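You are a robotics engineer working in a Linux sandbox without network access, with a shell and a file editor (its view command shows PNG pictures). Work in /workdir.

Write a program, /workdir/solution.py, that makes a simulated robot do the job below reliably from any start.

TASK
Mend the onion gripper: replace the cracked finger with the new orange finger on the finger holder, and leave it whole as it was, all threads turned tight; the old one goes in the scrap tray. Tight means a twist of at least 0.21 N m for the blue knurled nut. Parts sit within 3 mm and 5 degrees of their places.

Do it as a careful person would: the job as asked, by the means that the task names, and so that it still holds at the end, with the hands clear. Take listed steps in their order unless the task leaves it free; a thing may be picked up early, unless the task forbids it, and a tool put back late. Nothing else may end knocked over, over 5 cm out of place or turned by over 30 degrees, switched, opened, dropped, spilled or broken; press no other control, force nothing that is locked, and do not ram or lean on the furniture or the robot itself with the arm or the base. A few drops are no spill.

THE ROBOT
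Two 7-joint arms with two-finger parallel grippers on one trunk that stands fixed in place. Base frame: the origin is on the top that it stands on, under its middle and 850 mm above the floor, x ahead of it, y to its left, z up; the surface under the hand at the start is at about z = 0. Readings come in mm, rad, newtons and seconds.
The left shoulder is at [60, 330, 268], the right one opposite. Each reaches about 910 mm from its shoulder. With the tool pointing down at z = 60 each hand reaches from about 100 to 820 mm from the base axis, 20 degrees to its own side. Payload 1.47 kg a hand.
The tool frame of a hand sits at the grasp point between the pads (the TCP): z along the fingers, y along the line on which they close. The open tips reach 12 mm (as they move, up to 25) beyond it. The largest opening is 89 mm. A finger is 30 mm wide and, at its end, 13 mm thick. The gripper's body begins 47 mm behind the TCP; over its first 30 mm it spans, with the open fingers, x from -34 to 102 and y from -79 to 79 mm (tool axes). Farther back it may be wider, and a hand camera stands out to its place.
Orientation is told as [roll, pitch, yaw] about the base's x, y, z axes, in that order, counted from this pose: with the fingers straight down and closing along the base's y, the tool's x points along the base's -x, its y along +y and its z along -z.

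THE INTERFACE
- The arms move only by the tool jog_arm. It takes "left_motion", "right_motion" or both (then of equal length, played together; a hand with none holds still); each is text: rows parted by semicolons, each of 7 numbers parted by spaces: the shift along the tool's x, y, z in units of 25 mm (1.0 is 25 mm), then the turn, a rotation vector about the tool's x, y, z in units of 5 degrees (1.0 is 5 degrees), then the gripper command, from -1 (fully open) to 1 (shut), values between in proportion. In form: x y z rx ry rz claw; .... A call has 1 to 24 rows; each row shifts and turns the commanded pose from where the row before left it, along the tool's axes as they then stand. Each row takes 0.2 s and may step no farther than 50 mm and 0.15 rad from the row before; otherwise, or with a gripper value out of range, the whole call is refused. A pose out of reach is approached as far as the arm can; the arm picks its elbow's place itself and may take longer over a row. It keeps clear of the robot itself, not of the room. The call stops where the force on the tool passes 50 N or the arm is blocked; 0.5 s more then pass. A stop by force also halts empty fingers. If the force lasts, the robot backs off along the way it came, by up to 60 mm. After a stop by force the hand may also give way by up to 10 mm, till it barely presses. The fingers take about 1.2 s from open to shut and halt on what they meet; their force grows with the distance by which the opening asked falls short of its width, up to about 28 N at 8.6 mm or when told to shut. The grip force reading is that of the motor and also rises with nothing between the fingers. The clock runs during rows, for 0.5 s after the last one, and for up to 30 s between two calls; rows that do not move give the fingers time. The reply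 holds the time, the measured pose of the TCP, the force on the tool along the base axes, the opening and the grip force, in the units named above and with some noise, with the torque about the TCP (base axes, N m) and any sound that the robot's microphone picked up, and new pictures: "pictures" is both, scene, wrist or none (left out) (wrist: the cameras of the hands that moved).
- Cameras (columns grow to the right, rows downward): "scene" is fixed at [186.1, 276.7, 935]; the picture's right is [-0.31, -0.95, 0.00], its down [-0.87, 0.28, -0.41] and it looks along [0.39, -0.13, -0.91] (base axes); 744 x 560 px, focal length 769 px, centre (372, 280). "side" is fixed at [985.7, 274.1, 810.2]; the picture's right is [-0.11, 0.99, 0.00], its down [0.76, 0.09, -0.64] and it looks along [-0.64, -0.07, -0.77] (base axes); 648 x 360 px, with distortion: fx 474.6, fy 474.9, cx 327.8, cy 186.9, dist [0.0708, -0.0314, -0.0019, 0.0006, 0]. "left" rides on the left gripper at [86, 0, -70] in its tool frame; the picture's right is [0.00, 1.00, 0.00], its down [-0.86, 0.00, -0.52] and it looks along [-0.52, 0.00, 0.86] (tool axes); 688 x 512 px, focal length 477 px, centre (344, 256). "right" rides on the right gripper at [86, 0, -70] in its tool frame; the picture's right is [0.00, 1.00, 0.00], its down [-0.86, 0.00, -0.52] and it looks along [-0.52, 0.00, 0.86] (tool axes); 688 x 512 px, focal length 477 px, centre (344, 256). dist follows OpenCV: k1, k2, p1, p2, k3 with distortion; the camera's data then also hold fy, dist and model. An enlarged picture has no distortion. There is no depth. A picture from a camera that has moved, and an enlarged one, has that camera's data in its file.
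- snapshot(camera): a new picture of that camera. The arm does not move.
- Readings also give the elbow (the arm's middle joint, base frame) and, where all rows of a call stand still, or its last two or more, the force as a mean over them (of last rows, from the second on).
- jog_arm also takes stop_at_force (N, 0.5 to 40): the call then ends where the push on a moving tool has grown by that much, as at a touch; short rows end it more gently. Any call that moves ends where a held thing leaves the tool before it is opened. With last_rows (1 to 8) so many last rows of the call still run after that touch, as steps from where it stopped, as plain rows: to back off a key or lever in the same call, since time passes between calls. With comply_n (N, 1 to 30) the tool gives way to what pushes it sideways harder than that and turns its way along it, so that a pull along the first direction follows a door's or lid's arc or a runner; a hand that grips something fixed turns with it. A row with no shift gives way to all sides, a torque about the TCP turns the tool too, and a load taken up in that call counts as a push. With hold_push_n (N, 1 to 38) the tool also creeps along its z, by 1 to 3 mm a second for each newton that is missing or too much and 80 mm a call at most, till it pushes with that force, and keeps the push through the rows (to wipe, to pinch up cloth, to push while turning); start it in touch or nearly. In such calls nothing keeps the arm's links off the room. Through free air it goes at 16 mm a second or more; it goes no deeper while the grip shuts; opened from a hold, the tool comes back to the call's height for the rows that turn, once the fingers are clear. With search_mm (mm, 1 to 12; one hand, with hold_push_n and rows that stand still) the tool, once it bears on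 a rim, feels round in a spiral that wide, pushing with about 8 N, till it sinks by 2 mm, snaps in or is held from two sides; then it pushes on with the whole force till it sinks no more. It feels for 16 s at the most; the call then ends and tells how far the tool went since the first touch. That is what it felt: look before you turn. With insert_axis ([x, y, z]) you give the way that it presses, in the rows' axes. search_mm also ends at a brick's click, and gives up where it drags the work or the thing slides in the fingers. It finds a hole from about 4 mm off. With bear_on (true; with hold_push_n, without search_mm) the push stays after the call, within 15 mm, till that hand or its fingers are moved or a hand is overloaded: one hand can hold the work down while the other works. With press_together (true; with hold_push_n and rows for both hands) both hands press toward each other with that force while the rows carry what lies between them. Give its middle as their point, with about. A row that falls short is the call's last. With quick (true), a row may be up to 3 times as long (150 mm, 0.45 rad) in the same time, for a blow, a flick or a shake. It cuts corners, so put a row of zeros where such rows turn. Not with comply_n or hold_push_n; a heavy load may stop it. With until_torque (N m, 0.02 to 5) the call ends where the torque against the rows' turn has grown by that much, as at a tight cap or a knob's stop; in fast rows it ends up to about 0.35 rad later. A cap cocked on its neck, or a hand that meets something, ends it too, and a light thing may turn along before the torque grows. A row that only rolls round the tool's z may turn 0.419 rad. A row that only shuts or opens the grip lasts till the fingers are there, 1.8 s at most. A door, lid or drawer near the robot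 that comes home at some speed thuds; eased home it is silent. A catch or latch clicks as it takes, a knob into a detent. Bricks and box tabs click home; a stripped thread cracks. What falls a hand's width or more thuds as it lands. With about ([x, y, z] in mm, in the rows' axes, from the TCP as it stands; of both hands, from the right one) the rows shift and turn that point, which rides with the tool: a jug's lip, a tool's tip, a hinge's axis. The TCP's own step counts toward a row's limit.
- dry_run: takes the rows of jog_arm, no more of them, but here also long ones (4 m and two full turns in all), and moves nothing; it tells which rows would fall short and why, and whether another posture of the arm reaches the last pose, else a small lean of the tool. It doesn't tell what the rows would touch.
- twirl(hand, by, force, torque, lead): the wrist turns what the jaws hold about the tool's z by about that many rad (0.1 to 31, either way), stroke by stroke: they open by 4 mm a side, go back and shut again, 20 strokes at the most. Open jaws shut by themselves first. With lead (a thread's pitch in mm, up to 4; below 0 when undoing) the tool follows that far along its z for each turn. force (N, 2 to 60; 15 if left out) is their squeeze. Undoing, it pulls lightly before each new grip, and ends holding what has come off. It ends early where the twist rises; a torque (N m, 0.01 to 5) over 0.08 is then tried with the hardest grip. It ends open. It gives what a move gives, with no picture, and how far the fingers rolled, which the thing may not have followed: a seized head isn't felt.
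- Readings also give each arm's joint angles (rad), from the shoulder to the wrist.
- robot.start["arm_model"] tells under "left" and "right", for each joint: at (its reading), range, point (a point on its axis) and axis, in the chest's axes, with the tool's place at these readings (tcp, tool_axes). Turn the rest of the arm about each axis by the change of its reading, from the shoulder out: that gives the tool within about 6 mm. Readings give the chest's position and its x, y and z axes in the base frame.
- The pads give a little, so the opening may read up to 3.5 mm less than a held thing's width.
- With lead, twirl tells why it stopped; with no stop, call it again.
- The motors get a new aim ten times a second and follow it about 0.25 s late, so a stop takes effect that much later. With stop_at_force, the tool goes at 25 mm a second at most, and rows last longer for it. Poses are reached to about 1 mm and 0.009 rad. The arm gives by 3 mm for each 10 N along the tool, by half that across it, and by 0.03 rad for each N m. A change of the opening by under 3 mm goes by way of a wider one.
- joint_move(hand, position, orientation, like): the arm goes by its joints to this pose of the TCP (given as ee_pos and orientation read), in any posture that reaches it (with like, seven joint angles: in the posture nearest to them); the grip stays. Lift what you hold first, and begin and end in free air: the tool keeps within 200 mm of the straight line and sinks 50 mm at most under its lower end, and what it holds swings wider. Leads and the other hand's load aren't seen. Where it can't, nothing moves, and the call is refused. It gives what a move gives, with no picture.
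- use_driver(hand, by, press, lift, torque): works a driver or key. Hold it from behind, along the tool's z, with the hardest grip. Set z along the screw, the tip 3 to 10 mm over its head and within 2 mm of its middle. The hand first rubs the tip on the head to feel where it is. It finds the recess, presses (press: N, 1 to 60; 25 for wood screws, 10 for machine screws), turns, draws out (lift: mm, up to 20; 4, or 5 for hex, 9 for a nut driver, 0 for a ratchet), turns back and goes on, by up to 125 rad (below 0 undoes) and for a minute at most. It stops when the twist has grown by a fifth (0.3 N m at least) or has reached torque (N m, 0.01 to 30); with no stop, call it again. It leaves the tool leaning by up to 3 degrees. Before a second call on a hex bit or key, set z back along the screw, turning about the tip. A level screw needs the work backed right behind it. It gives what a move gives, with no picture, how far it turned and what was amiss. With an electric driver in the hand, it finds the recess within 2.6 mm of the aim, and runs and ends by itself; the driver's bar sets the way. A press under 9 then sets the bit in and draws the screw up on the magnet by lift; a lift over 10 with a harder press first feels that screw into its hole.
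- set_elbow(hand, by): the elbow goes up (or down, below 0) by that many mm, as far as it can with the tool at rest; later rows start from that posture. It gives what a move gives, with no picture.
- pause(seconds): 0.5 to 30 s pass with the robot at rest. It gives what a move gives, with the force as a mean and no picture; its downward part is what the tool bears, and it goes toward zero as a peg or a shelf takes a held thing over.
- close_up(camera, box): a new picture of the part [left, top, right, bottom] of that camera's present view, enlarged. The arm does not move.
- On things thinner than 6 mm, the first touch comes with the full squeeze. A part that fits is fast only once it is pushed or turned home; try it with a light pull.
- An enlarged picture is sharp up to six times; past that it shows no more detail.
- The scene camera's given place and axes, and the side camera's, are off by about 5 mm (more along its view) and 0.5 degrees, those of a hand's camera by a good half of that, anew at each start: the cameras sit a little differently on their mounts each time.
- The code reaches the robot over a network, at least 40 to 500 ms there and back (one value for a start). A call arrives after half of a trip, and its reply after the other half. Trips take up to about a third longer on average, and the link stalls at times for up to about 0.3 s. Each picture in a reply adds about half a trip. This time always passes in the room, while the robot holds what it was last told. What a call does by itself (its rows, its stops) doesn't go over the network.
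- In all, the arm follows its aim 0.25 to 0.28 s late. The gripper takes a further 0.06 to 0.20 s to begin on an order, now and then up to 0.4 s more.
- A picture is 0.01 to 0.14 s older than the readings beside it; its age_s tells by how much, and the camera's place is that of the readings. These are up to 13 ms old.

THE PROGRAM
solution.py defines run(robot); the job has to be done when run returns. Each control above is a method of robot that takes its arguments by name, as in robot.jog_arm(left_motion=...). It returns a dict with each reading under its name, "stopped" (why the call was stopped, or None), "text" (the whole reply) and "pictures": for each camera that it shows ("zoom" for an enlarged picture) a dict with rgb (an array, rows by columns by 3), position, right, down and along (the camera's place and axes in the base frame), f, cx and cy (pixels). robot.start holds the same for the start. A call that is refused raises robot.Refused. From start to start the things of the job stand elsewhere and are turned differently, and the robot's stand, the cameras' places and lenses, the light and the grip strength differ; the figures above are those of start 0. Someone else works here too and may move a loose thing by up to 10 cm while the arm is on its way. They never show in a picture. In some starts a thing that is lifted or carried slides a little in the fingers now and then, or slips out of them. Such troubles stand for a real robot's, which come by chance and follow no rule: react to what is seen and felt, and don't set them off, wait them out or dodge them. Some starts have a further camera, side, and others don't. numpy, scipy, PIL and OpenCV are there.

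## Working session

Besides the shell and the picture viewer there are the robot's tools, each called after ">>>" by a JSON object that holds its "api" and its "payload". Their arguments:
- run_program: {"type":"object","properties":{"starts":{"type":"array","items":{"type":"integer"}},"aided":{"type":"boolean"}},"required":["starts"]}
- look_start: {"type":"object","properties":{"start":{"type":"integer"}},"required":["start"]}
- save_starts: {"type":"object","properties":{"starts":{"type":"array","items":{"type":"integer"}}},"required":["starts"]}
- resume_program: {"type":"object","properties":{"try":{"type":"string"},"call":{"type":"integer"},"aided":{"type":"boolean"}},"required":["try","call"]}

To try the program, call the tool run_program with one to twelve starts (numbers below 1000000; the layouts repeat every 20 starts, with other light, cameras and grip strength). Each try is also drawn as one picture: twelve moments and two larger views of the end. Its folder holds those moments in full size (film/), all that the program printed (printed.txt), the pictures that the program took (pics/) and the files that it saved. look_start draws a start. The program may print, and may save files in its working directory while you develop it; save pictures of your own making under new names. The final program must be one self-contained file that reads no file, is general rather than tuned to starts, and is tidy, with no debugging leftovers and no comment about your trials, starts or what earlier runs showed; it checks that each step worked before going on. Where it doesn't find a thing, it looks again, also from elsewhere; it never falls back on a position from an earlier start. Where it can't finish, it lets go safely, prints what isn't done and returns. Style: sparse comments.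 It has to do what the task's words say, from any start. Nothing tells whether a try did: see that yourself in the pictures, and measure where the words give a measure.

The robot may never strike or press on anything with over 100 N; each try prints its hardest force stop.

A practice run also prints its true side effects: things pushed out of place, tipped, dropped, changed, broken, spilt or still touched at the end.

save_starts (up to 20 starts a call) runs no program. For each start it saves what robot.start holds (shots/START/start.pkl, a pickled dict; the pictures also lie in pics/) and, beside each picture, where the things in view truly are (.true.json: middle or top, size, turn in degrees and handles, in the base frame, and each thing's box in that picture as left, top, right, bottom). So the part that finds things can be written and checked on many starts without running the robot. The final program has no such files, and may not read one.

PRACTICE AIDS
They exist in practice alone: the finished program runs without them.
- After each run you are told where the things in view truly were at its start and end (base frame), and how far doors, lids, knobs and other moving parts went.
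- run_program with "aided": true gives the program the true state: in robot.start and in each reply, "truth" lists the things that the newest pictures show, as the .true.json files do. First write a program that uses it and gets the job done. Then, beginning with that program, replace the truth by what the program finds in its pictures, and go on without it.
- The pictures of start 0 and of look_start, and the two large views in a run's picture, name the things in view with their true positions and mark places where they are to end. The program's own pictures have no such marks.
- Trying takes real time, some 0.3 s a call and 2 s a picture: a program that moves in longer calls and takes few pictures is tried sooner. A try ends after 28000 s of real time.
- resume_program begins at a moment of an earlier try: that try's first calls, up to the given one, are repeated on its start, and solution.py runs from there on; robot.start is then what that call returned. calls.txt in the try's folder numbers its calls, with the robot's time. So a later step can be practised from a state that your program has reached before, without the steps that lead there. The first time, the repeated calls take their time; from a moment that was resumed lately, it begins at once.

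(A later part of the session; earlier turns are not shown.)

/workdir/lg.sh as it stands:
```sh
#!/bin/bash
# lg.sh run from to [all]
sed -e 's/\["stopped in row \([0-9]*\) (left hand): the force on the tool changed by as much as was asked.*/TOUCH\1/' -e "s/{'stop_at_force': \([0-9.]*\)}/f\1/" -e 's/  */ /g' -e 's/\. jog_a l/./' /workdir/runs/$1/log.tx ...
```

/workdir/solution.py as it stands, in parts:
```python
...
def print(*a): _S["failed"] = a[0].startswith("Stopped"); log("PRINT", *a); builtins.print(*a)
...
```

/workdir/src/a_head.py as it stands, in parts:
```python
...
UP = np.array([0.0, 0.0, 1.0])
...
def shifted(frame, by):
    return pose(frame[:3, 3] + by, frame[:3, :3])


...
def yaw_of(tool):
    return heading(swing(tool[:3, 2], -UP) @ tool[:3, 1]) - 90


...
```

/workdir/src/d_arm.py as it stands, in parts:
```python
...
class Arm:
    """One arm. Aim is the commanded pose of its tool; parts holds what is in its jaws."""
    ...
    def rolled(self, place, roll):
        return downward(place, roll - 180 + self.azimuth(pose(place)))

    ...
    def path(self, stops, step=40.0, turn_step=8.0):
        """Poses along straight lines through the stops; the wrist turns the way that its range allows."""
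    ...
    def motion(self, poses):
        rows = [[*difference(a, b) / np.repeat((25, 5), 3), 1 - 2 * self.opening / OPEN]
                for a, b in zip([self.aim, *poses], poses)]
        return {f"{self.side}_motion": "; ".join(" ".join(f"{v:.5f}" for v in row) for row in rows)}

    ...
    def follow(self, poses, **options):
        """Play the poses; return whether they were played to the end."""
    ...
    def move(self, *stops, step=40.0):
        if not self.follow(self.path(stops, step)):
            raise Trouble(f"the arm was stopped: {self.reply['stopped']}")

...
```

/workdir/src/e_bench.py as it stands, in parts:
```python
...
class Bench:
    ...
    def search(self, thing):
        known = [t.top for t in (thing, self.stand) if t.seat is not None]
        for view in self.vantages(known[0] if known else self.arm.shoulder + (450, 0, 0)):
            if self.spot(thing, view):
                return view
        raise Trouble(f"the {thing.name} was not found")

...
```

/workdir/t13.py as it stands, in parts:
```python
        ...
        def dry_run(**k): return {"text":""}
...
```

```bash
cd /workdir && ./lg.sh 017_start8 160 190 220 | grep -v "dry:"
```

```text
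 312.1 #160 . f12.0 [466.1, 230.0, 54.5] [ 0. -35.9 61. ] F [-0.2, 0.7, -0.4] Tz 0.0 w 42.8 j7 1.119 el 382 
 312.1 #160 > find nut
 314.9 #161 . [445.4, 208.2, 204.1] [ 0.2 0.1 42.5] F [-0.1, -0.1, 0.5] Tz 0.0 w 42.8 j7 0.522 el 508 
 318.5 #163 . [501.2, 210.4, 199.7] [ -0.1 0.1 134.8] F [-0.5, -0.3, -0.3] Tz -0.03 w 42.8 j7 1.923 el 438 
 318.5 #164 measure share 0.51 False nut [466.4 230.7 10.8 y-29 l54.1] err [ 7.5 14.4 7.5] true yaw 136.0 tilt 0
 318.5 #164 > search nut
 324.8 #165 . [500.6, 273.9, 282.5] [ 0.2 0.1 -153. ] F [0.2, -1.7, 1.0] Tz -0.01 w 42.8 j7 3.051 el 450 ['left hand out of reach, approached as far as the arm can: row 11 (row 11: joint 6, 7 at its end (1 is at the shou
 331.5 #167 . [431.1, 260.0, 132.8] [ 0.4 0. -156.8] F [-0.1, -1.1, 0.1] Tz 0.01 w 42.8 j7 2.829 el 454 
 335.1 #169 . [407.2, 209.9, 133.3] [ -0.1 0. 107.7] F [0.3, 0.3, -0.6] Tz 0.02 w 42.8 j7 1.616 el 514 
 335.1 #170 measure share 0.99 True nut [462.0 222.1 0.0 y-25 l0.0] err [-0. 0.1 -0. ] true yaw 136.0 tilt 0
 335.1 #170 spot share 0.99 True nut [462.0 222.1 0.0 y-25 l0.0] err [-0. 0.1 -0. ] true yaw 136.0 tilt 0
 335.1 #170 > carry cover
 335.1 #170 > pick cover
 335.1 #171 > locate onion gripper
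 341.9 #172 . [583.7, 250.3, 170.8] [ 0.3 -0.1 -165.7] F [-0.2, 0.1, 0.2] Tz -0.01 w 42.8 j7 3.009 el 377 
 341.9 #173 refit share 0.47 False onion gripper [562.3 381.7 0.0 y72 l0.0] err [-0.2 0.1 -0.5] true yaw 162.0 tilt 0
 341.9 #173 spot share 0.16 False onion gripper [562.3 381.7 0.0 y72 l0.0] err [-0.2 0.1 -0.5] true yaw 162.0 tilt 0
 341.9 #173 > search onion gripper
 348.9 #174 . [590.5, 256.7, 182.6] [ 0.3 0.1 -162.7] F [-0.2, -0.3, 0.2] Tz 0.0 w 42.8 j7 3.061 el 370 ['left hand out of reach, approached as far as the arm can: row 2 (row 2: joint 6, 7 at its end (1 is at the shoulde
 348.9 #175 spot share 0.18 False onion gripper [562.3 381.7 0.0 y72 l0.0] err [-0.2 0.1 -0.5] true yaw 162.0 tilt 0
 360.1 #176 . [433.4, 234.4, 181.7] [-0.5 -0.3 19.8] F [0.0, -0.5, 0.7] Tz -0.01 w 42.8 j7 0.251 el 529 
 361.5 #177 . [412.4, 233.0, 180.2] [-0.1 -0.5 -3. ] F [-0.5, 0.5, -0.4] Tz 0.0 w 42.8 j7 -0.04 el 542 
 361.5 #178 spot share 0.67 True onion gripper [564.5 382.2 0.0 y72 l0.0] err [ 2.2 0.6 -0.5] true yaw 162.0 tilt 0
 372.0 #179 . [504.2, 242.6, 69.8] [ 0. 0.1 168. ] F [-0.5, -1.2, 0.2] Tz 0.0 w 42.8 j7 2.311 el 401 
 372.0 #180 refit share 0.00 False onion gripper [564.5 382.2 0.0 y72 l0.0] err [ 2.2 0.6 -0.5] true yaw 162.0 tilt 0
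 372.0 #180 Traceback (most recent call last):
 374.4 #181 . [503.8, 242.3, 69.8] [ 0.1 0.1 167.8] F [0.2, 0.1, -0.2] Tz -0.02 w 88.9 j7 2.309 el 401 
 376.1 #182 . [446.5, 271.0, 180.9] [ 0.3 0.3 -178.4] F [0.4, -0.1, -0.4] Tz 0.02 w 88.9 j7 2.484 el 460 
 376.1 #183 TRUTH [('onion gripper', [557.0, 365.0, 77.0], 162.0, 0), ('orange finger', [552.0, 349.0, 76.0], 162.0, 0), ('orange finger', [595.0, 371.0, 76.0], -108.0, 0), ('orange finger', [530.0, 392.0, 76.0], -108.0,
 381.9 #184 . [289.0, 298.3, 180.1] [-0.4 -0.5 2.3] F [0.9, -0.4, -0.3] Tz -0.02 w 88.9 j7 -0.255 el 556 
 383.2 #185 . [268.3, 301.6, 179.9] [ -0.1 -0.5 -21.1] F [0.2, -0.2, -0.5] Tz -0.01 w 88.9 j7 -0.702 el 547 
 383.2 #186 TRUTH [('onion gripper', [557.0, 365.0, 77.0], 162.0, 0), ('orange finger', [552.0, 349.0, 76.0], 162.0, 0), ('orange finger', [595.0, 371.0, 76.0], -108.0, 0), ('orange finger', [530.0, 392.0, 76.0], -108.0,
```

```bash
cd /workdir && grep -h "#165 \|#174 " runs/017_start8/log.txt | cut -c1-900; grep -n "^165\|^174" runs/017_start8/calls.txt | cut -c1-600; grep -l "out of reach" runs/0*/log.txt | xargs -n1 sh -c 'echo $0 $(grep -c "out of reach" $0)'
```

```text
 324.8 #165       . jog_a l  [500.6, 273.9, 282.5] [   0.2    0.1 -153. ] F [0.2, -1.7, 1.0] Tz -0.01 w 42.8 j7 3.051 el 450 ['left hand out of reach, approached as far as the arm can: row 11 (row 11: joint 6, 7 at its end (1 is at the shoulder); ']
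 348.9 #174        . jog_a l  [590.5, 256.7, 182.6] [   0.3    0.1 -162.7] F [-0.2, -0.3, 0.2] Tz 0.0 w 42.8 j7 3.061 el 370 ['left hand out of reach, approached as far as the arm can: row 2 (row 2: joint 6, 7 at its end (1 is at the shoulder); sh']
165:165 324.8 s jog_arm
174:174 348.9 s jog_arm
runs/013_start16/log.txt 1
runs/015_start0/log.txt 1
runs/015_start18/log.txt 3
runs/015_start19/log.txt 1
runs/016_start0/log.txt 11
runs/016_start14/log.txt 1
runs/016_start2/log.txt 33
runs/016_start3/log.txt 1
runs/016_start6/log.txt 4
runs/017_start10/log.txt 7
runs/017_start11/log.txt 1
runs/017_start12/log.txt 4
runs/017_start13/log.txt 1
runs/017_start15/log.txt 1
runs/017_start7/log.txt 5
runs/017_start8/log.txt 5
runs/017_start9/log.txt 1
```

```bash
cd /workdir && cat runs/01[3-7]*/log.txt | grep -v "dry:" | grep -o "\['.*" | sed -e 's/[0-9]\+\(\.[0-9]\+\)\?/N/g' | sort | uniq -c | sort -rn | head -40 | cut -c1-420
```

```text
     67 ['left hand out of reach, approached as far as the arm can: row N']
     23 ['fingers rolled: N', 'strokes: N', 'stopped: the twist at the wrist rose to the torque asked for']
     21 ['stopped in row N (left hand): the torque grew by the amount asked; cp is now the measured one']
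     14 ['hardest press of base, trunk or arm so far: N N', 'stops so far: N']
     13 ['the left tool went since the first touch: [-N, -N, -N]', 'stopped in row N (left hand): it sank and bears again, or is held from two sides; cp is now the measured one']
     11 ['the left tool went since the first touch: [-N, N, -N]', 'stopped in row N (left hand): it sank and bears again, or is held from two sides; cp is now the measured one']
      7 ['the left tool went since the first touch: [N, -N, -N]', 'stopped in row N (left hand): it sank and bears again, or is held from two sides; cp is now the measured one']
      7 ['the left forearm leant on something, up to N N', 'hardest press of base, trunk or arm so far: N N', 'stops so far: N']
      4 ['the left forearm leant on something, up to N N', 'hardest press of base, trunk or arm so far: N N', 'stops so far: N', 'stopped in row N (left hand): the arm was blocked (forearm on something outside); cp is now the measured one']
      3 ['left hand out of reach, approached as far as the arm can: row N (row N: the arm would meet the other arm; short by N m']
      2 ['left hand out of reach, approached as far as the arm can: row N (row N: the arm would meet the other arm; short by N']
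      1 ['the left tool went since the first touch: [N, N, -N]', 'stopped in row N (left hand): it sank and bears again, or is held from two sides; cp is now the measured one']
      1 ['the left tool went since the first touch: [-N, N, N]']
      1 ['the left tool went since the first touch: [-N, N, -N]']
      1 ['the left forearm leant on something, up to N N', 'hardest press of base, trunk or arm so far: N N']
      1 ['stopped in row N (left hand): the held thing left the tool; cp is now the measured one']
      1 ['left hand out of reach, approached as far as the arm can: row N (row N: the arm would meet the other arm; short by N ']
      1 ['left hand out of reach, approached as far as the arm can: row N (row N: joint N, N at its end (N is at the shoulder); sh']
      1 ['left hand out of reach, approached as far as the arm can: row N (row N: joint N, N at its end (N is at the shoulder); ']
      1 ['left hand out of reach, approached as far as the arm can: row N (row N: joint N at its end (N is at the shoulder); short']
      1 ['heard: thud']
      1 ['heard: thud', 'stopped in row N (left hand): the held thing left the tool; cp is now the measured one']
```

```bash
cd /workdir && grep -l "hardest press" runs/01[3-7]*/log.txt; grep -l "meet the other arm" runs/01[3-7]*/log.txt; grep -h "out of reach" runs/01[5-7]*/log.txt | grep -v dry: | cut -c1-260 | sed -e 's/  */ /g' | awk 'NR%3==0' | head -30
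```

```text
runs/013_start18/log.txt
runs/017_start10/log.txt
 613.5 #305 . set_e l {'hand': 'left', 'by': 300} [555.8, 290.6, 203.9] [ -0.1 -34.8 155.6] F [0.2, -0.7, 0.5] Tz 0.0 w 43.0 j7 -0.089 el 460 ['left hand out of reach, approached as far as the arm can: row 1']
 278.4 #155 . set_e l {'hand': 'left', 'by': 300} [602.0, 91.3, 283.9] [-0.1 40.2 68.7] F [-0.1, 0.4, -1.1] Tz -0.01 w 28.0 j7 -1.765 el 500 ['left hand out of reach, approached as far as the arm can: row 1']
 612.9 #315 . set_e l {'hand': 'left', 'by': 300} [540.1, 363.0, 201.6] [ 0. 55. -138.] F [0.2, -0.8, -0.3] Tz 0.01 w 43.2 j7 2.11 el 567 ['left hand out of reach, approached as far as the arm can: row 1']
 709.7 #395 . set_e l {'hand': 'left', 'by': 300} [640.4, 250.7, 201.2] [ 0.4 -36.3 -138. ] F [0.6, 0.4, -0.4] Tz 0.03 w 29.1 j7 0.639 el 384 ['left hand out of reach, approached as far as the arm can: row 1']
 807.0 #460 . set_e l {'hand': 'left', 'by': 300} [408.1, 398.9, 204.2] [ 0.5 25.1 -145.3] F [0.1, -0.3, -1.1] Tz -0.01 w 43.0 j7 0.92 el 530 ['left hand out of reach, approached as far as the arm can: row 1']
 296.9 #134 . set_e l {'hand': 'left', 'by': 300} [258.2, 9.3, 205.5] [ 0.3 54.8 -175.1] F [0.6, -0.6, 0.2] Tz -0.01 w 43.9 j7 2.166 el 562 ['left hand out of reach, approached as far as the arm can: row 1']
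 351.2 #156 . set_e l {'hand': 'left', 'by': 300} [274.4, 12.1, 198.4] [ 0.1 48.1 -177. ] F [-0.7, -0.8, -0.1] Tz -0.02 w 43.9 j7 1.951 el 552 ['left hand out of reach, approached as far as the arm can: row 1']
 434.5 #189 . set_e l {'hand': 'left', 'by': 300} [260.2, 9.5, 203.7] [ 0.6 54.9 -174.4] F [-1.0, 0.1, -0.3] Tz 0.01 w 43.2 j7 2.161 el 562 ['left hand out of reach, approached as far as the arm can: row 1']
 488.3 #211 . set_e l {'hand': 'left', 'by': 300} [273.9, 12.9, 201.5] [ 0.4 48. -176.6] F [0.8, -0.4, -0.2] Tz 0.0 w 43.2 j7 2.028 el 558 ['left hand out of reach, approached as far as the arm can: row 1']
 557.2 #239 . jog_a l {'stop_at_force': 12} [236.9, 9.5, 78.7] [ 0.8 55.1 -176. ] F [0.0, -0.2, 0.2] Tz 0.01 w 43.6 j7 2.665 el 557 ["left hand out of reach, approached as far as the arm can: row 10 (row 10: the arm would meet the robot's body; short 
 639.8 #274 . set_e l {'hand': 'left', 'by': 300} [257.6, 12.4, 207.2] [ 0.4 55. -176.9] F [-0.9, 0.4, -0.1] Tz -0.01 w 43.6 j7 2.149 el 560 ['left hand out of reach, approached as far as the arm can: row 1']
 683.5 #292 . jog_a l {'stop_at_force': 12} [238.3, 9.7, 76.6] [ 0.6 55.2 -176.3] F [0.0, 0.6, -1.2] Tz -0.01 w 43.6 j7 2.679 el 553 ["left hand out of reach, approached as far as the arm can: row 10 (row 10: the arm would meet the robot's body; short
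 763.1 #327 . set_e l {'hand': 'left', 'by': 300} [258.3, 13.4, 209.3] [ 0.3 55.3 -177. ] F [0.1, 0.3, -0.4] Tz -0.02 w 43.5 j7 2.162 el 559 ['left hand out of reach, approached as far as the arm can: row 1']
 854.2 #366 . set_e l {'hand': 'left', 'by': 300} [265.0, 13.0, 209.5] [ 0.9 48.2 -174.9] F [0.1, 0.6, 0.0] Tz -0.03 w 43.5 j7 1.99 el 555 ['left hand out of reach, approached as far as the arm can: row 1']
 948.1 #406 . set_e l {'hand': 'left', 'by': 300} [264.2, 14.3, 210.1] [ 0.7 48.5 -176.5] F [0.3, -0.5, -0.1] Tz 0.0 w 43.4 j7 1.99 el 556 ['left hand out of reach, approached as far as the arm can: row 1']
1042.2 #446 . set_e l {'hand': 'left', 'by': 300} [259.9, 14.5, 209.6] [ 0.9 55.4 -175. ] F [0.3, -0.5, -0.5] Tz -0.02 w 43.5 j7 2.114 el 552 ['left hand out of reach, approached as far as the arm can: row 1']
 385.5 #185 . set_e l {'hand': 'left', 'by': 300} [535.3, 37.5, 282.6] [ 0.3 39.8 120. ] F [0.2, -1.1, -0.1] Tz 0.01 w 28.1 j7 -1.072 el 562 ['left hand out of reach, approached as far as the arm can: row 1']
 311.2 #149 . set_e l {'hand': 'left', 'by': 300} [586.5, 249.1, 204.6] [ 0.3 30.1 -138.5] F [-0.4, -0.6, 0.0] Tz 0.03 w 43.6 j7 1.278 el 549 ['left hand out of reach, approached as far as the arm can: row 1']
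 367.9 #194 . jog_a l [348.7, -215.2, 244.1] [ -0.2 0. -153.5] F [0.5, 0.2, -0.1] Tz 0.0 w 59.6 j7 1.477 el 492 ['left hand out of reach, approached as far as the arm can: row 2 (row 2: the arm would meet the other arm; short by 3.0 m']
 390.0 #208 . jog_a l [345.3, -214.0, 251.7] [ 0. 0.1 -164.7] F [0.7, -1.0, 0.7] Tz 0.04 w 49.7 j7 1.175 el 492 ['left hand out of reach, approached as far as the arm can: row 2 (row 2: the arm would meet the other arm; short by 5.0 m']
 491.3 #228 . set_e l {'hand': 'left', 'by': 300} [580.4, 43.1, 282.3] [ -0.4 40.2 105.9] F [0.5, -1.0, 0.0] Tz 0.01 w 28.0 j7 -1.34 el 552 ['left hand out of reach, approached as far as the arm can: row 1']
 495.3 #300 . set_e l {'hand': 'left', 'by': 300} [620.2, 116.5, 205.2] [ 0.1 55. -92.2] F [0.6, 0.2, -0.2] Tz 0.0 w 30.1 j7 2.176 el 384 ['left hand out of reach, approached as far as the arm can: row 1']
 351.5 #190 . set_e l {'hand': 'left', 'by': 300} [489.2, 110.8, 284.5] [ -0.5 40.1 173.5] F [-0.2, 0.1, -0.2] Tz -0.03 w 28.1 j7 0.73 el 555 ['left hand out of reach, approached as far as the arm can: row 1']
 514.0 #286 . set_e l {'hand': 'left', 'by': 300} [640.3, 478.6, 203.1] [ 0.3 54.7 111.7] F [-0.5, -0.5, 0.6] Tz 0.02 w 43.5 j7 -2.033 el 480 ['left hand out of reach, approached as far as the arm can: row 1']
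 217.1 #116 . set_e l {'hand': 'left', 'by': 300} [393.9, 276.7, 202.4] [ 0.5 54.8 168.4] F [0.2, -0.9, 1.1] Tz -0.02 w 43.4 j7 2.517 el 520 ['left hand out of reach, approached as far as the arm can: row 1']
 324.8 #165 . jog_a l [500.6, 273.9, 282.5] [ 0.2 0.1 -153. ] F [0.2, -1.7, 1.0] Tz -0.01 w 42.8 j7 3.051 el 450 ['left hand out of reach, approached as far as the arm can: row 11 (row 11: joint 6, 7 at its end (1 is at the shoulder); ']
```

```bash
cd /workdir && cp solution.py tmp/sol_017_debug.py && cat src/a_head.py src/b_models.py src/c_vision.py src/d_arm.py > solution.py && cat >> solution.py <<'EOF'

def run(robot):
    arm = Arm(robot, "left")
    def show(tag):
        print(tag, np.round(arm.aim[:3,3],1), round(yaw_of(arm.aim),1), [l for l in arm.reply["text"].split("\n") if not l.startswith(("right", "chest"))])
    arm.move(arm.rolled(np.array([501., 210, 200]), 110)); show("a")
    goal = arm.rolled(np.array([500., 280, 350]), 178)
    print(robot.dry_run(**arm.motion(arm.path([goal])))["text"])
    arm.move(goal); show("b")
    arm.follow([arm.aim]); show("c")
    arm.move(shifted(arm.aim, -30*UP)); show("d")
    goal = shifted(arm.aim, (450, 0, 50))
    arm.move(goal); show("e")
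    arm.follow([arm.aim]); show("f")
    arm.move(shifted(arm.aim, (-450, 0, -50))); show("g")
EOF
```

```text
(no output)
```

>>> {"api": "run_program", "payload": {"starts": [8], "aided": true}}

```text
start 8: the program ran to its end; ended at 18 s after 8 calls; force stops 0; side effects: none; picture: runs/018_start8/film.png
truly, at the start (base frame, mm): onion gripper middle [557.0, 364.0, 77.0], turned 162.0 degrees; orange finger middle [552.0, 348.0, 76.0], turned 162.0 degrees; orange finger middle [595.0, 370.0, 76.0], turned -108.0 degrees; orange finger middle [531.0, 392.0, 76.0], turned -108.0 degrees; orange finger middle [575.0, 233.0, 62.0], turned 92.0 degrees; round cover middle [563.0, 381.0, 132.0], turned 162.0 degrees; blue knurled nut middle [563.0, 381.0, 149.0], turned 162.0 degrees; cracked finger middle [574.0, 413.0, 76.0], turned 162.0 degrees; grip scrap top [599.0, 104.0, 4.0], turned 64.0 degrees; onion middle [258.0, 417.0, 31.0], turned 0.0 degrees; onion middle [250.0, 20.0, 31.0], turned 0.0 degrees; onion middle [266.0, 496.0, 36.0], turned 0.0 degrees; onion middle [124.0, 510.0, 33.0], turned 0.0 degrees
truly, at the end (base frame, mm): onion gripper middle [557.0, 364.0, 77.0], turned 162.0 degrees; orange finger middle [552.0, 348.0, 76.0], turned 162.0 degrees; orange finger middle [595.0, 370.0, 76.0], turned -108.0 degrees; orange finger middle [531.0, 392.0, 76.0], turned -108.0 degrees; orange finger middle [575.0, 233.0, 62.0], turned 92.0 degrees; round cover middle [563.0, 381.0, 132.0], turned 162.0 degrees; blue knurled nut middle [563.0, 381.0, 149.0], turned 162.0 degrees; cracked finger middle [574.0, 413.0, 76.0], turned 162.0 degrees; grip scrap top [599.0, 104.0, 4.0], turned 64.0 degrees; onion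 middle [258.0, 417.0, 31.0], turned 0.0 degrees; onion middle [266.0, 496.0, 36.0], turned 0.0 degrees; onion middle [124.0, 510.0, 33.0], turned 0.0 degrees; onion middle [250.0, 20.0, 31.0], turned 0.0 degrees; finger holder middle [575.0, 233.0, 47.0], turned 92.0 degrees
]', 'left_width: 88.9', 'left_gripper_force: 0.1', 'left_joint angles: [-0.798, -0.195, 0.822, 1.833, 0.141, 1.442, 2.986]', 'left_elbow: [72.0, 291.6, 561.1]', "left joints allow a turn about the tool's z of: [6.109, -0.524]"]
c [500. 280. 350.] -8.5 ['t: 9.0', 'left_ee_pos: [498.7, 280.4, 348.6]', 'left_orientation: [0.002, -0.002, -0.152]', 'left_force: [0.1, -0.3, 0.4]', 'left_mean force: [0.09, -0.23, 0.09]', 'left_ft_torque: [0.02, 0.01, 0.0]', 'left_width: 88.9', 'left_gripper_force: 0.0', 'left_joint angles: [-0.799, -0.195, 0.819, 1.833, 0.141, 1.44, 2.983]', 'left_elbow: [72.0, 291.6, 561.1]', "left joints allow a turn about the tool's z of: [6.109, -0.524]"]
d [500. 280. 320.] -8.5 ['t: 9.9', 'left_ee_pos: [498.9, 280.3, 319.1]', 'left_orientation: [0.002, -0.002, -0.152]', 'left_force: [-0.4, -0.3, -0.6]', 'left_ft_torque: [0.01, 0.01, 0.0]', 'left_width: 88.9', 'left_gripper_force: 0.1', 'left_joint angles: [-0.791, -0.199, 0.82, 1.92, 0.147, 1.358, 2.979]', 'left_elbow: [70.3, 285.5, 561.5]', "left joints allow a turn about the tool's z of: [6.109, -0.524]"]
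e [950. 280. 370.] -8.5 ['t: 13.1', 'left_ee_pos: [696.7, 279.3, 342.2]', 'left_orientation: [0.002, -0.002, -0.152]', 'left_force: [-0.4, 0.6, 0.8]', 'left_ft_torque: [0.01, 0.02, -0.02]', 'left_width: 88.9', 'left_gripper_force: 0.1', 'left_joint angles: [-2.859, -0.967, 2.04, 0.394, 0.916, 1.96, 2.892]', 'left_elbow: [320.0, 306.2, 414.6]', 'left hand out of reach, approached as far as the arm can: row 6 (row 6: the arm is stretched; short by 28.0 mm and 0.0 rad)', "left joints allow a turn about the tool's z of: [5.934, -0.175]"]
f [950. 280. 370.] -8.5 ['t: 14.0', 'left_ee_pos: [696.7, 278.9, 342.6]', 'left_orientation: [0.002, -0.002, -0.152]', 'left_force: [0.4, -0.8, -0.6]', 'left_mean force: [-0.14, 0.04, 0.11]', 'left_ft_torque: [-0.06, 0.05, 0.0]', 'left_width: 88.9', 'left_gripper_force: 0.1', 'left_joint angles: [-2.857, -0.967, 2.039, 0.394, 0.916, 1.96, 2.892]', 'left_elbow: [318.1, 305.5, 414.1]', "left joints allow a turn about the tool's z of: [5.934, -0.175]"]
g [500. 280. 320.] -8.5 ['t: 17.5', 'left_ee_pos: [248.4, 279.4, 293.4]', 'left_orientation: [-0.004, -0.003, -0.148]', 'left_force: [0.4, -0.3, 0.6]', 'left_ft_torque: [0.02, -0.01, -0.01]', 'left_width: 88.9', 'left_gripper_force: 0.1', 'left_joint angles: [-0.829, -1.319, 0.511, 2.552, 0.518, 1.834, 2.45]', 'left_elbow: [-104.0, 110.8, 384.9]', "left joints allow a turn about the tool's z of: [6.283, -0.175]"]
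```

```bash
cd /workdir && ./lg.sh 017_start8 100 163 170 | grep -v "dry:" | awk 'NR<200' | cut -c1-150 | grep -v "refit\|check_hold" | tail -62
```

```text
 176.8 #100 FORCED DROP of nut
 182.8 #101 . [484.6, 272.8, 201.6] [ 0.1 -0.2 -44.2] F [-0.2, 0.5, -0.1] Tz 0.01 w 0.1 j7 2.391 el 564 
 182.8 #101 PRINT Looking again: the nut slipped out of the jaws.
 184.5 #102 . [484.6, 272.8, 201.6] [ 0.1 -0.2 -44.2] F [0.2, -0.1, -0.1] Tz -0.02 w 59.5 j7 2.391 el 564 
 184.5 #102 > find nut
 185.9 #103 . [452.8, 297.6, 200.4] [ -0.1 0.1 -34.6] F [0.4, 1.1, -0.3] Tz -0.01 w 59.5 j7 2.424 el 558 
 189.7 #105 . [508.9, 304.0, 200.0] [ -0.2 0. -123.3] F [-0.5, 0.7, -0.2] Tz -0.03 w 59.5 j7 1.028 el 562 
 189.7 #106 measure share 0.00 False nut [484.4 272.7 0.0 y78 l0.0] err [38.4 7.7 -0. ] true yaw -92.0 tilt 180
 189.7 #106 > search nut
 192.9 #107 . [503.1, 360.8, 348.3] [ -0.2 -0.2 -90.9] F [0.0, 0.7, -0.4] Tz 0.0 w 59.5 j7 1.426 el 563 
 201.7 #109 . [452.2, 305.8, 200.2] [ -0.4 0.2 -93.2] F [-0.8, -0.3, 0.7] Tz 0.0 w 59.5 j7 1.421 el 562 
 205.4 #111 . [485.1, 260.3, 200.4] [ 0.1 -0.2 170.8] F [0.3, -0.1, -0.5] Tz 0.0 w 59.5 j7 -0.054 el 563 
 205.4 #112 measure share 1.00 True nut [445.8 265.4 15.5 y78 l180.0] err [-0.2 0.4 -0.5] true yaw -92.0 tilt 180
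 205.4 #112 spot share 1.00 True nut [445.8 265.4 15.5 y78 l180.0] err [-0.2 0.4 -0.5] true yaw -92.0 tilt 180
 205.4 #112 > pick nut
 210.9 #114 . [485.1, 260.4, 200.7] [ 0.1 -0.2 170.9] F [-0.1, 0.0, 0.1] Tz -0.03 w 43.4 j7 -0.052 el 563 
 215.2 #115 . [393.8, 276.3, 202.0] [ 0.6 54.8 168.4] F [0.7, 0.6, -0.2] Tz -0.04 w 43.4 j7 1.388 el 476 
 217.1 #116 . set_e l {'hand': 'left', 'by': 300} [393.9, 276.7, 202.4] [ 0.5 54.8 168.4] F [0.2, -0.9, 1.1] Tz -0.02 w 43.4 j7 2.517 el 520 ['left ha
 222.6 #117 . f4.0 [394.5, 276.9, 81.7] [ 0.5 54.7 168.4] F [-1.1, -0.8, 0.6] Tz 0.02 w 43.4 j7 2.431 el 522 
 224.3 #118 . f4.0 [394.1, 275.9, 57.0] [ 0.3 54.8 168.2] F [0.7, -0.8, -0.4] Tz 0.0 w 43.4 j7 1.929 el 442 
 227.0 #120 . f4.0 [418.0, 270.7, 39.2] [ 0.3 54.8 168.2] F [-1.1, -0.2, -0.9] Tz 0.01 w 43.4 j7 1.836 el 405 
 228.6 #121 . f4.0 [429.8, 269.2, 31.2] [ 0.3 54.8 168.2] F [-0.1, 0.0, 0.0] Tz 0.01 w 43.4 j7 1.785 el 388 
 229.6 #122 . f4.0 [434.6, 268.4, 28.0] [ 0.3 54.8 168.2] F [0.2, 0.1, 0.8] Tz 0.02 w 43.4 j7 1.787 el 383 
 231.2 #123 . [434.4, 268.4, 28.0] [ 0.3 54.8 168.2] F [-0.5, -0.4, 0.0] Tz 0.02 w 29.5 j7 1.787 el 382 
 234.4 #124 . f12 [394.2, 276.4, 62.4] [ 0.3 54.8 168.2] F [-0.4, 0.9, 0.2] Tz -0.03 w 29.5 j7 1.745 el 412 
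 234.4 #124 > set_aside
 241.7 #127 . [435.0, 243.8, 202.4] [ 0.2 4.1 117.7] F [-0.1, -0.3, -0.2] Tz 0.0 w 29.3 j7 2.18 el 545 
 243.8 #128 . [466.0, 217.2, 202.0] [ 0.2 -35.9 78.5] F [-0.6, 0.1, -0.3] Tz -0.04 w 29.3 j7 1.665 el 456 
 244.8 #129 . set_e l {'hand': 'left', 'by': 300} [465.8, 217.0, 201.4] [ 0.1 -35.8 78.7] F [0.7, 0.0, -0.5] Tz 0.02 w 29.3 j7 1.669 el 456 ['left han
 250.7 #131 . f4.0 [465.7, 217.1, 83.7] [ 0.1 -35.8 78.7] F [0.1, -0.1, -0.1] Tz 0.02 w 29.3 j7 1.471 el 374 
 253.2 #132 . f4.0 [465.5, 217.9, 38.3] [ 0.1 -35.9 78.7] F [0.3, -0.1, 0.1] Tz 0.01 w 29.3 j7 1.491 el 350 
 255.6 #133 . f2.5 [464.7, 217.4, 29.1] [ 0.1 -35.8 78.7] F [0.0, 0.4, 0.6] Tz 0.02 w 29.3 j7 1.494 el 343 TOUCH9
 257.1 #134 . [464.7, 217.4, 29.1] [ 0.1 -35.8 78.7] F [0.2, -0.7, 0.3] Tz -0.01 w 43.4 j7 1.494 el 343 
 259.1 #135 . f12.0 [465.6, 217.9, 54.4] [ 0.1 -35.8 78.7] F [0.5, -0.8, -0.2] Tz -0.04 w 43.4 j7 1.477 el 358 
 259.1 #135 > find nut
 261.8 #136 . [462.0, 199.4, 205.1] [-0.1 0.2 72.1] F [-0.1, -0.1, -0.4] Tz -0.02 w 43.4 j7 1.031 el 494 
 265.6 #138 . [510.7, 229.9, 199.4] [ 0.1 -0.1 167.5] F [-0.9, -0.6, 0.9] Tz 0.02 w 43.4 j7 2.443 el 430 
 265.6 #139 measure share 1.00 True nut [468.7 230.1 14.4 y-9 l90.0] err [ 0.1 -0. -0.6] true yaw 170.0 tilt 90
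 265.6 #139 > pick nut
 270.6 #141 . [510.7, 229.8, 199.4] [ 0.1 -0.1 167.4] F [0.1, 0.4, -0.1] Tz -0.01 w 43.4 j7 2.442 el 430 
 273.8 #142 . [472.0, 240.0, 198.6] [ 0.1 0. 80.2] F [-0.3, 0.2, 0.0] Tz 0.01 w 43.4 j7 1.087 el 494 
 279.2 #143 . f4.0 [471.7, 239.8, 84.4] [ 0.2 0. 80.5] F [0.1, 0.0, -0.2] Tz -0.02 w 43.4 j7 0.974 el 466 
 280.1 #144 . f4.0 [471.5, 239.7, 79.1] [ 0.2 0. 80.4] F [-0.4, -0.4, -1.1] Tz 0.0 w 43.4 j7 0.969 el 463 
 282.9 #146 . f4.0 [471.6, 239.7, 49.3] [ 0.2 0. 79.5] F [0.2, -0.5, 0.8] Tz -0.01 w 43.4 j7 0.918 el 453 
 284.4 #147 . f4.0 [470.0, 240.5, 34.2] [ 0.2 -0.1 79.4] F [-0.1, 0.2, 0.0] Tz -0.05 w 43.4 j7 0.92 el 452 
 285.4 #148 . f4.0 [470.6, 239.9, 29.9] [ 0.2 0. 79.4] F [-0.8, -0.1, 0.2] Tz -0.01 w 43.4 j7 0.913 el 450 
 286.9 #149 . [470.5, 239.8, 29.7] [ 0.2 0. 79.4] F [0.0, 0.4, 0.1] Tz 0.01 w 28.8 j7 0.913 el 450 
 290.2 #150 . f12 [471.1, 239.7, 83.9] [ 0.1 0. 79.4] F [-0.6, 0.3, -0.6] Tz 0.02 w 28.8 j7 0.977 el 469 
 290.2 #150 > set_aside
 296.5 #153 . [466.4, 229.9, 203.7] [ 0. -36. 61.] F [0.3, -0.2, -0.8] Tz -0.02 w 28.8 j7 1.119 el 445 
 297.7 #154 . set_e l {'hand': 'left', 'by': 300} [465.9, 229.7, 203.7] [ -0.1 -35.9 61. ] F [-0.3, -0.1, -0.4] Tz 0.02 w 28.8 j7 1.278 el 468 ['left 
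 303.6 #156 . f4.0 [466.5, 228.8, 86.1] [ 0. -36. 61.] F [0.5, 0.1, 0.4] Tz 0.0 w 28.8 j7 1.122 el 394 
 306.1 #157 . f4.0 [465.4, 229.9, 42.2] [ 0. -35.9 61. ] F [-0.3, -0.3, -0.8] Tz 0.01 w 28.8 j7 1.131 el 380 
 308.7 #158 . f2.5 [465.9, 229.6, 29.1] [ 0. -35.9 61. ] F [-0.2, 0.0, 0.0] Tz 0.03 w 28.8 j7 1.134 el 373 TOUCH10
 310.2 #159 . [465.9, 229.6, 29.0] [ 0. -35.9 61. ] F [0.3, 0.6, 0.0] Tz 0.01 w 42.8 j7 1.134 el 373 
 312.1 #160 . f12.0 [466.1, 230.0, 54.5] [ 0. -35.9 61. ] F [-0.2, 0.7, -0.4] Tz 0.0 w 42.8 j7 1.119 el 382 
 312.1 #160 > find nut
 314.9 #161 . [445.4, 208.2, 204.1] [ 0.2 0.1 42.5] F [-0.1, -0.1, 0.5] Tz 0.0 w 42.8 j7 0.522 el 508 
 318.5 #163 . [501.2, 210.4, 199.7] [ -0.1 0.1 134.8] F [-0.5, -0.3, -0.3] Tz -0.03 w 42.8 j7 1.923 el 438 
```

```bash
cd /workdir && python3 - <<'EOF'
import pickle,numpy as np
np.set_printoptions(precision=2,suppress=True,linewidth=170)
s=pickle.load(open('shots/0/start.pkl','rb'))
m=s['arm_model']['left']
print(type(m), m.keys() if isinstance(m,dict) else '')
print(m)
print([k for k in s.keys()])
EOF
```

```text
<class 'dict'> dict_keys(['at', 'range', 'point', 'axis', 'slides', 'tcp', 'tool_axes'])
{'at': [-0.75311, -0.68434, 0.22986, 2.15583, 0.14521, 1.65632, 2.58047], 'range': [[-3.05433, 3.05433], [-2.02458, 2.05949], [-3.05433, 3.05433], [-0.05236, 3.15905], [-3.05433, 3.05433], [-1.65806, 3.10669], [-3.05433, 3.05433]], 'point': [[60.0, 330.0, 0.0], [60.0, 330.0, 0.0], [-75.2, 203.3, 227.1], [-38.1, 221.7, 259.4], [251.3, 390.3, 365.0], [251.3, 390.3, 365.0], [315.6, 430.8, 268.0]], 'axis': [[0.0, 0.0, -1.0], [-0.6839, 0.7296, 0.0], [0.4613, 0.4323, -0.7748], [-0.5371, 0.8312, 0.1441], [-0.8435, -0.5303, -0.0854], [-0.5322, 0.8466, -0.0001], [-0.0001, 0.0001, 1.0]], 'slides': [False, False, False, False,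 False, False, False], 'tcp': [315.6, 430.8, 118.2], 'tool_axes': [[-1.0, 0.0, -0.0001], [-0.0001, 1.0, -0.0001], [0.0001, -0.0001, -1.0]]}
['stopped', 'text', 't', 'left_ee_pos', 'left_orientation', 'left_force', 'left_ft_torque', 'left_width', 'left_gripper_force', 'left_joint angles', 'left_elbow', 'right_ee_pos', 'right_orientation', 'right_force', 'right_ft_torque', 'right_width', 'right_gripper_force', 'right_joint angles', 'right_elbow', 'chest position', 'chest axes', 'pictures', 'arm_model']
```

```bash
cd /workdir && cat > t14.py <<'EOF'
import re,glob,sys,numpy as np
for f in sorted(glob.glob(sys.argv[1])):
    offs=[]
    for l in open(f):
        m=re.search(r'#(\d+)\s+\. \w+ l .*?\[([-\d.]+), ([-\d.]+), ([-\d.]+)\] \[\s*([-\d.]+)\s+([-\d.]+)\s+([-\d.]+)\s*\].*j7 ([-\d.]+)',l)
        if not m: continue
        n,x,y,z,r,p,yw,j=map(float,m.groups())
        if abs(r)<3 and abs(p)<3:
            roll=yw-np.degrees(np.arctan2(y-330,x-60))+180
            offs.append((int(n),(np.degrees(j)-roll+180)%360-180))
    o=np.array(offs)
    if len(o): print(f.split('/')[1],'off range %.0f..%.0f'%(o[:,1].min(),o[:,1].max()),'first>45:',[int(a) for a,b in offs if abs(b)>45][:3], sum(abs(o[:,1])>45))
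EOF
python3 t14.py 'runs/01[3-7]*/log.txt'
```

```text
013_start12 off range -5..38 first>45: [] 0
013_start15 off range -14..8 first>45: [] 0
013_start16 off range -42..45 first>45: [26] 1
013_start17 off range -4..11 first>45: [] 0
013_start18 off range -18..53 first>45: [20, 22, 24] 41
013_start19 off range -34..55 first>45: [273, 274, 280] 14
013_start23 off range -1..46 first>45: [25, 26, 28] 3
013_start29 off range -11..34 first>45: [] 0
013_start3 off range -3..41 first>45: [] 0
013_start43 off range -1..29 first>45: [] 0
013_start63 off range -7..38 first>45: [] 0
013_start9 off range -12..34 first>45: [] 0
015_start0 off range -4..6 first>45: [] 0
015_start14 off range -31..41 first>45: [] 0
015_start18 off range -33..53 first>45: [20, 22, 23] 42
015_start19 off range -34..25 first>45: [] 0
016_start0 off range -41..24 first>45: [] 0
016_start1 off range -17..31 first>45: [] 0
016_start14 off range -31..41 first>45: [] 0
016_start2 off range -21..7 first>45: [] 0
016_start3 off range -40..42 first>45: [] 0
016_start4 off range -19..18 first>45: [] 0
016_start5 off range 6..53 first>45: [103, 104, 105] 8
016_start6 off range -31..45 first>45: [] 0
017_start10 off range -20..41 first>45: [] 0
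017_start11 off range -1..13 first>45: [] 0
017_start12 off range -2..39 first>45: [] 0
017_start13 off range -2..13 first>45: [] 0
017_start15 off range -7..19 first>45: [] 0
017_start7 off range -6..15 first>45: [] 0
017_start8 off range -11..165 first>45: [136, 138, 141] 25
017_start9 off range -3..43 first>45: [] 0
```

```bash
cd /workdir && grep -v " \. " runs/017_start9/log.txt | grep -n "FORCED\|PRINT\|measure\|TRUTH\|> pick\|dry:" | sed -e 's/  */ /g' | cut -c1-230 | awk '/dry:/{d++; if(d>3) next} {print}' | tail -32; grep -c dry: runs/017_start9/log.txt; grep dry: runs/017_start9/log.txt | sed -e 's/.*dry://' -e 's/[0-9]\+\(\.[0-9]\+\)\?/N/g' | sort | uniq -c
```

```text
25: 175.9 #100 FORCED DROP of nut
26: 180.7 #101 PRINT Looking again: the nut slipped out of the jaws.
28: 187.3 #106 measure share 0.96 True nut [579.3 341.0 0.0 y24 l0.0] err [-2.7 -0. -8. ] true yaw 152.0 tilt 137
30: 187.3 #106 > pick cover
38: 233.0 #132 measure share 1.00 True cover [625.2 224.9 1.6 y56 l2.1] err [-0.1 -0.1 1.1] true yaw 146.0 tilt 0
45: 240.0 #136 > pick cracked finger
55: 300.3 #167 measure share 0.93 True cracked finger [642.5 103.1 14.1 y-177 l84.4] err [-0.8 0.3 -0.1] true yaw 3.0 tilt 84
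57: 300.3 #167 > pick new finger
71: 357.5 #201 measure share 1.00 True new finger [519.8 404.5 108.1 y167 l0.3] err [-0.1 -0.4 0.1] true yaw 166.0 tilt 0
73: 357.5 #201 > pick cover
76: 375.5 #210 measure share 0.07 False cover [625.2 224.9 1.6 y56 l2.1] err [-12.1 -41.1 1.1] true yaw 146.0 tilt 0
78: 387.5 #216 measure share 1.00 True cover [637.2 266.0 1.1 y54 l1.5] err [-0. -0.1 0.6] true yaw 146.0 tilt 0
91: 439.1 #247 measure share 0.98 True cover [511.4 371.1 124.0 y77 l0.3] err [-0.6 0.1 -0.5] true yaw 168.0 tilt 0
93: 439.1 #247 > pick nut
94: 439.1 #248 dry: left hand would fall short: row 2 (row 2: the arm is stretched; short by 4.0 mm and 0.035 rad; another posture of the arm reaches the last pose)
95: 439.1 #249 dry: left hand would fall short: row 2, 3 (row 2: the arm is stretched; short by 6.0 mm and 0.052 rad; another posture of the arm reaches the last pose)
96: 439.1 #250 dry: left hand would fall short: row 6, 7 (row 6: the arm is stretched; short by 14.0 mm and 0.454 rad; no clear posture reaches the last pose from here; i
99: 439.1 #252 PRINT Stopped: there is no room to take the nut. Not done: screw the nut on, tighten the nut.
101: 449.4 #257 TRUTH [('onion gripper', [508.0, 354.0, 77.0], 167.0, 0), ('orange finger', [504.0, 338.0, 76.0], 167.0, 0), ('orange finger', [545.0, 363.0, 76.0], -103.0, 0), ('orange finger', [479.0, 379.0, 76.0], -103.0, 0), (
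102: 456.6 #260 TRUTH [('onion gripper', [508.0, 354.0, 77.0], 167.0, 0), ('orange finger', [504.0, 338.0, 76.0], 167.0, 0), ('orange finger', [545.0, 363.0, 76.0], -103.0, 0), ('orange finger', [520.0, 405.0, 76.0], 166.0, 0), ('
5
      1  left hand would fall short: row N (row N: the arm is stretched; short by N mm and N rad; another posture of the arm reaches the last pose)
      1  left hand would fall short: row N, N (row N: the arm is stretched; short by N mm and N rad; another posture of the arm reaches the last pose)
      2  left hand would fall short: row N, N (row N: the arm is stretched; short by N mm and N rad; no clear posture reaches the last pose from here)
      1  left hand would fall short: row N, N (row N: the arm is stretched; short by N mm and N rad; no clear posture reaches the last pose from here; i
```

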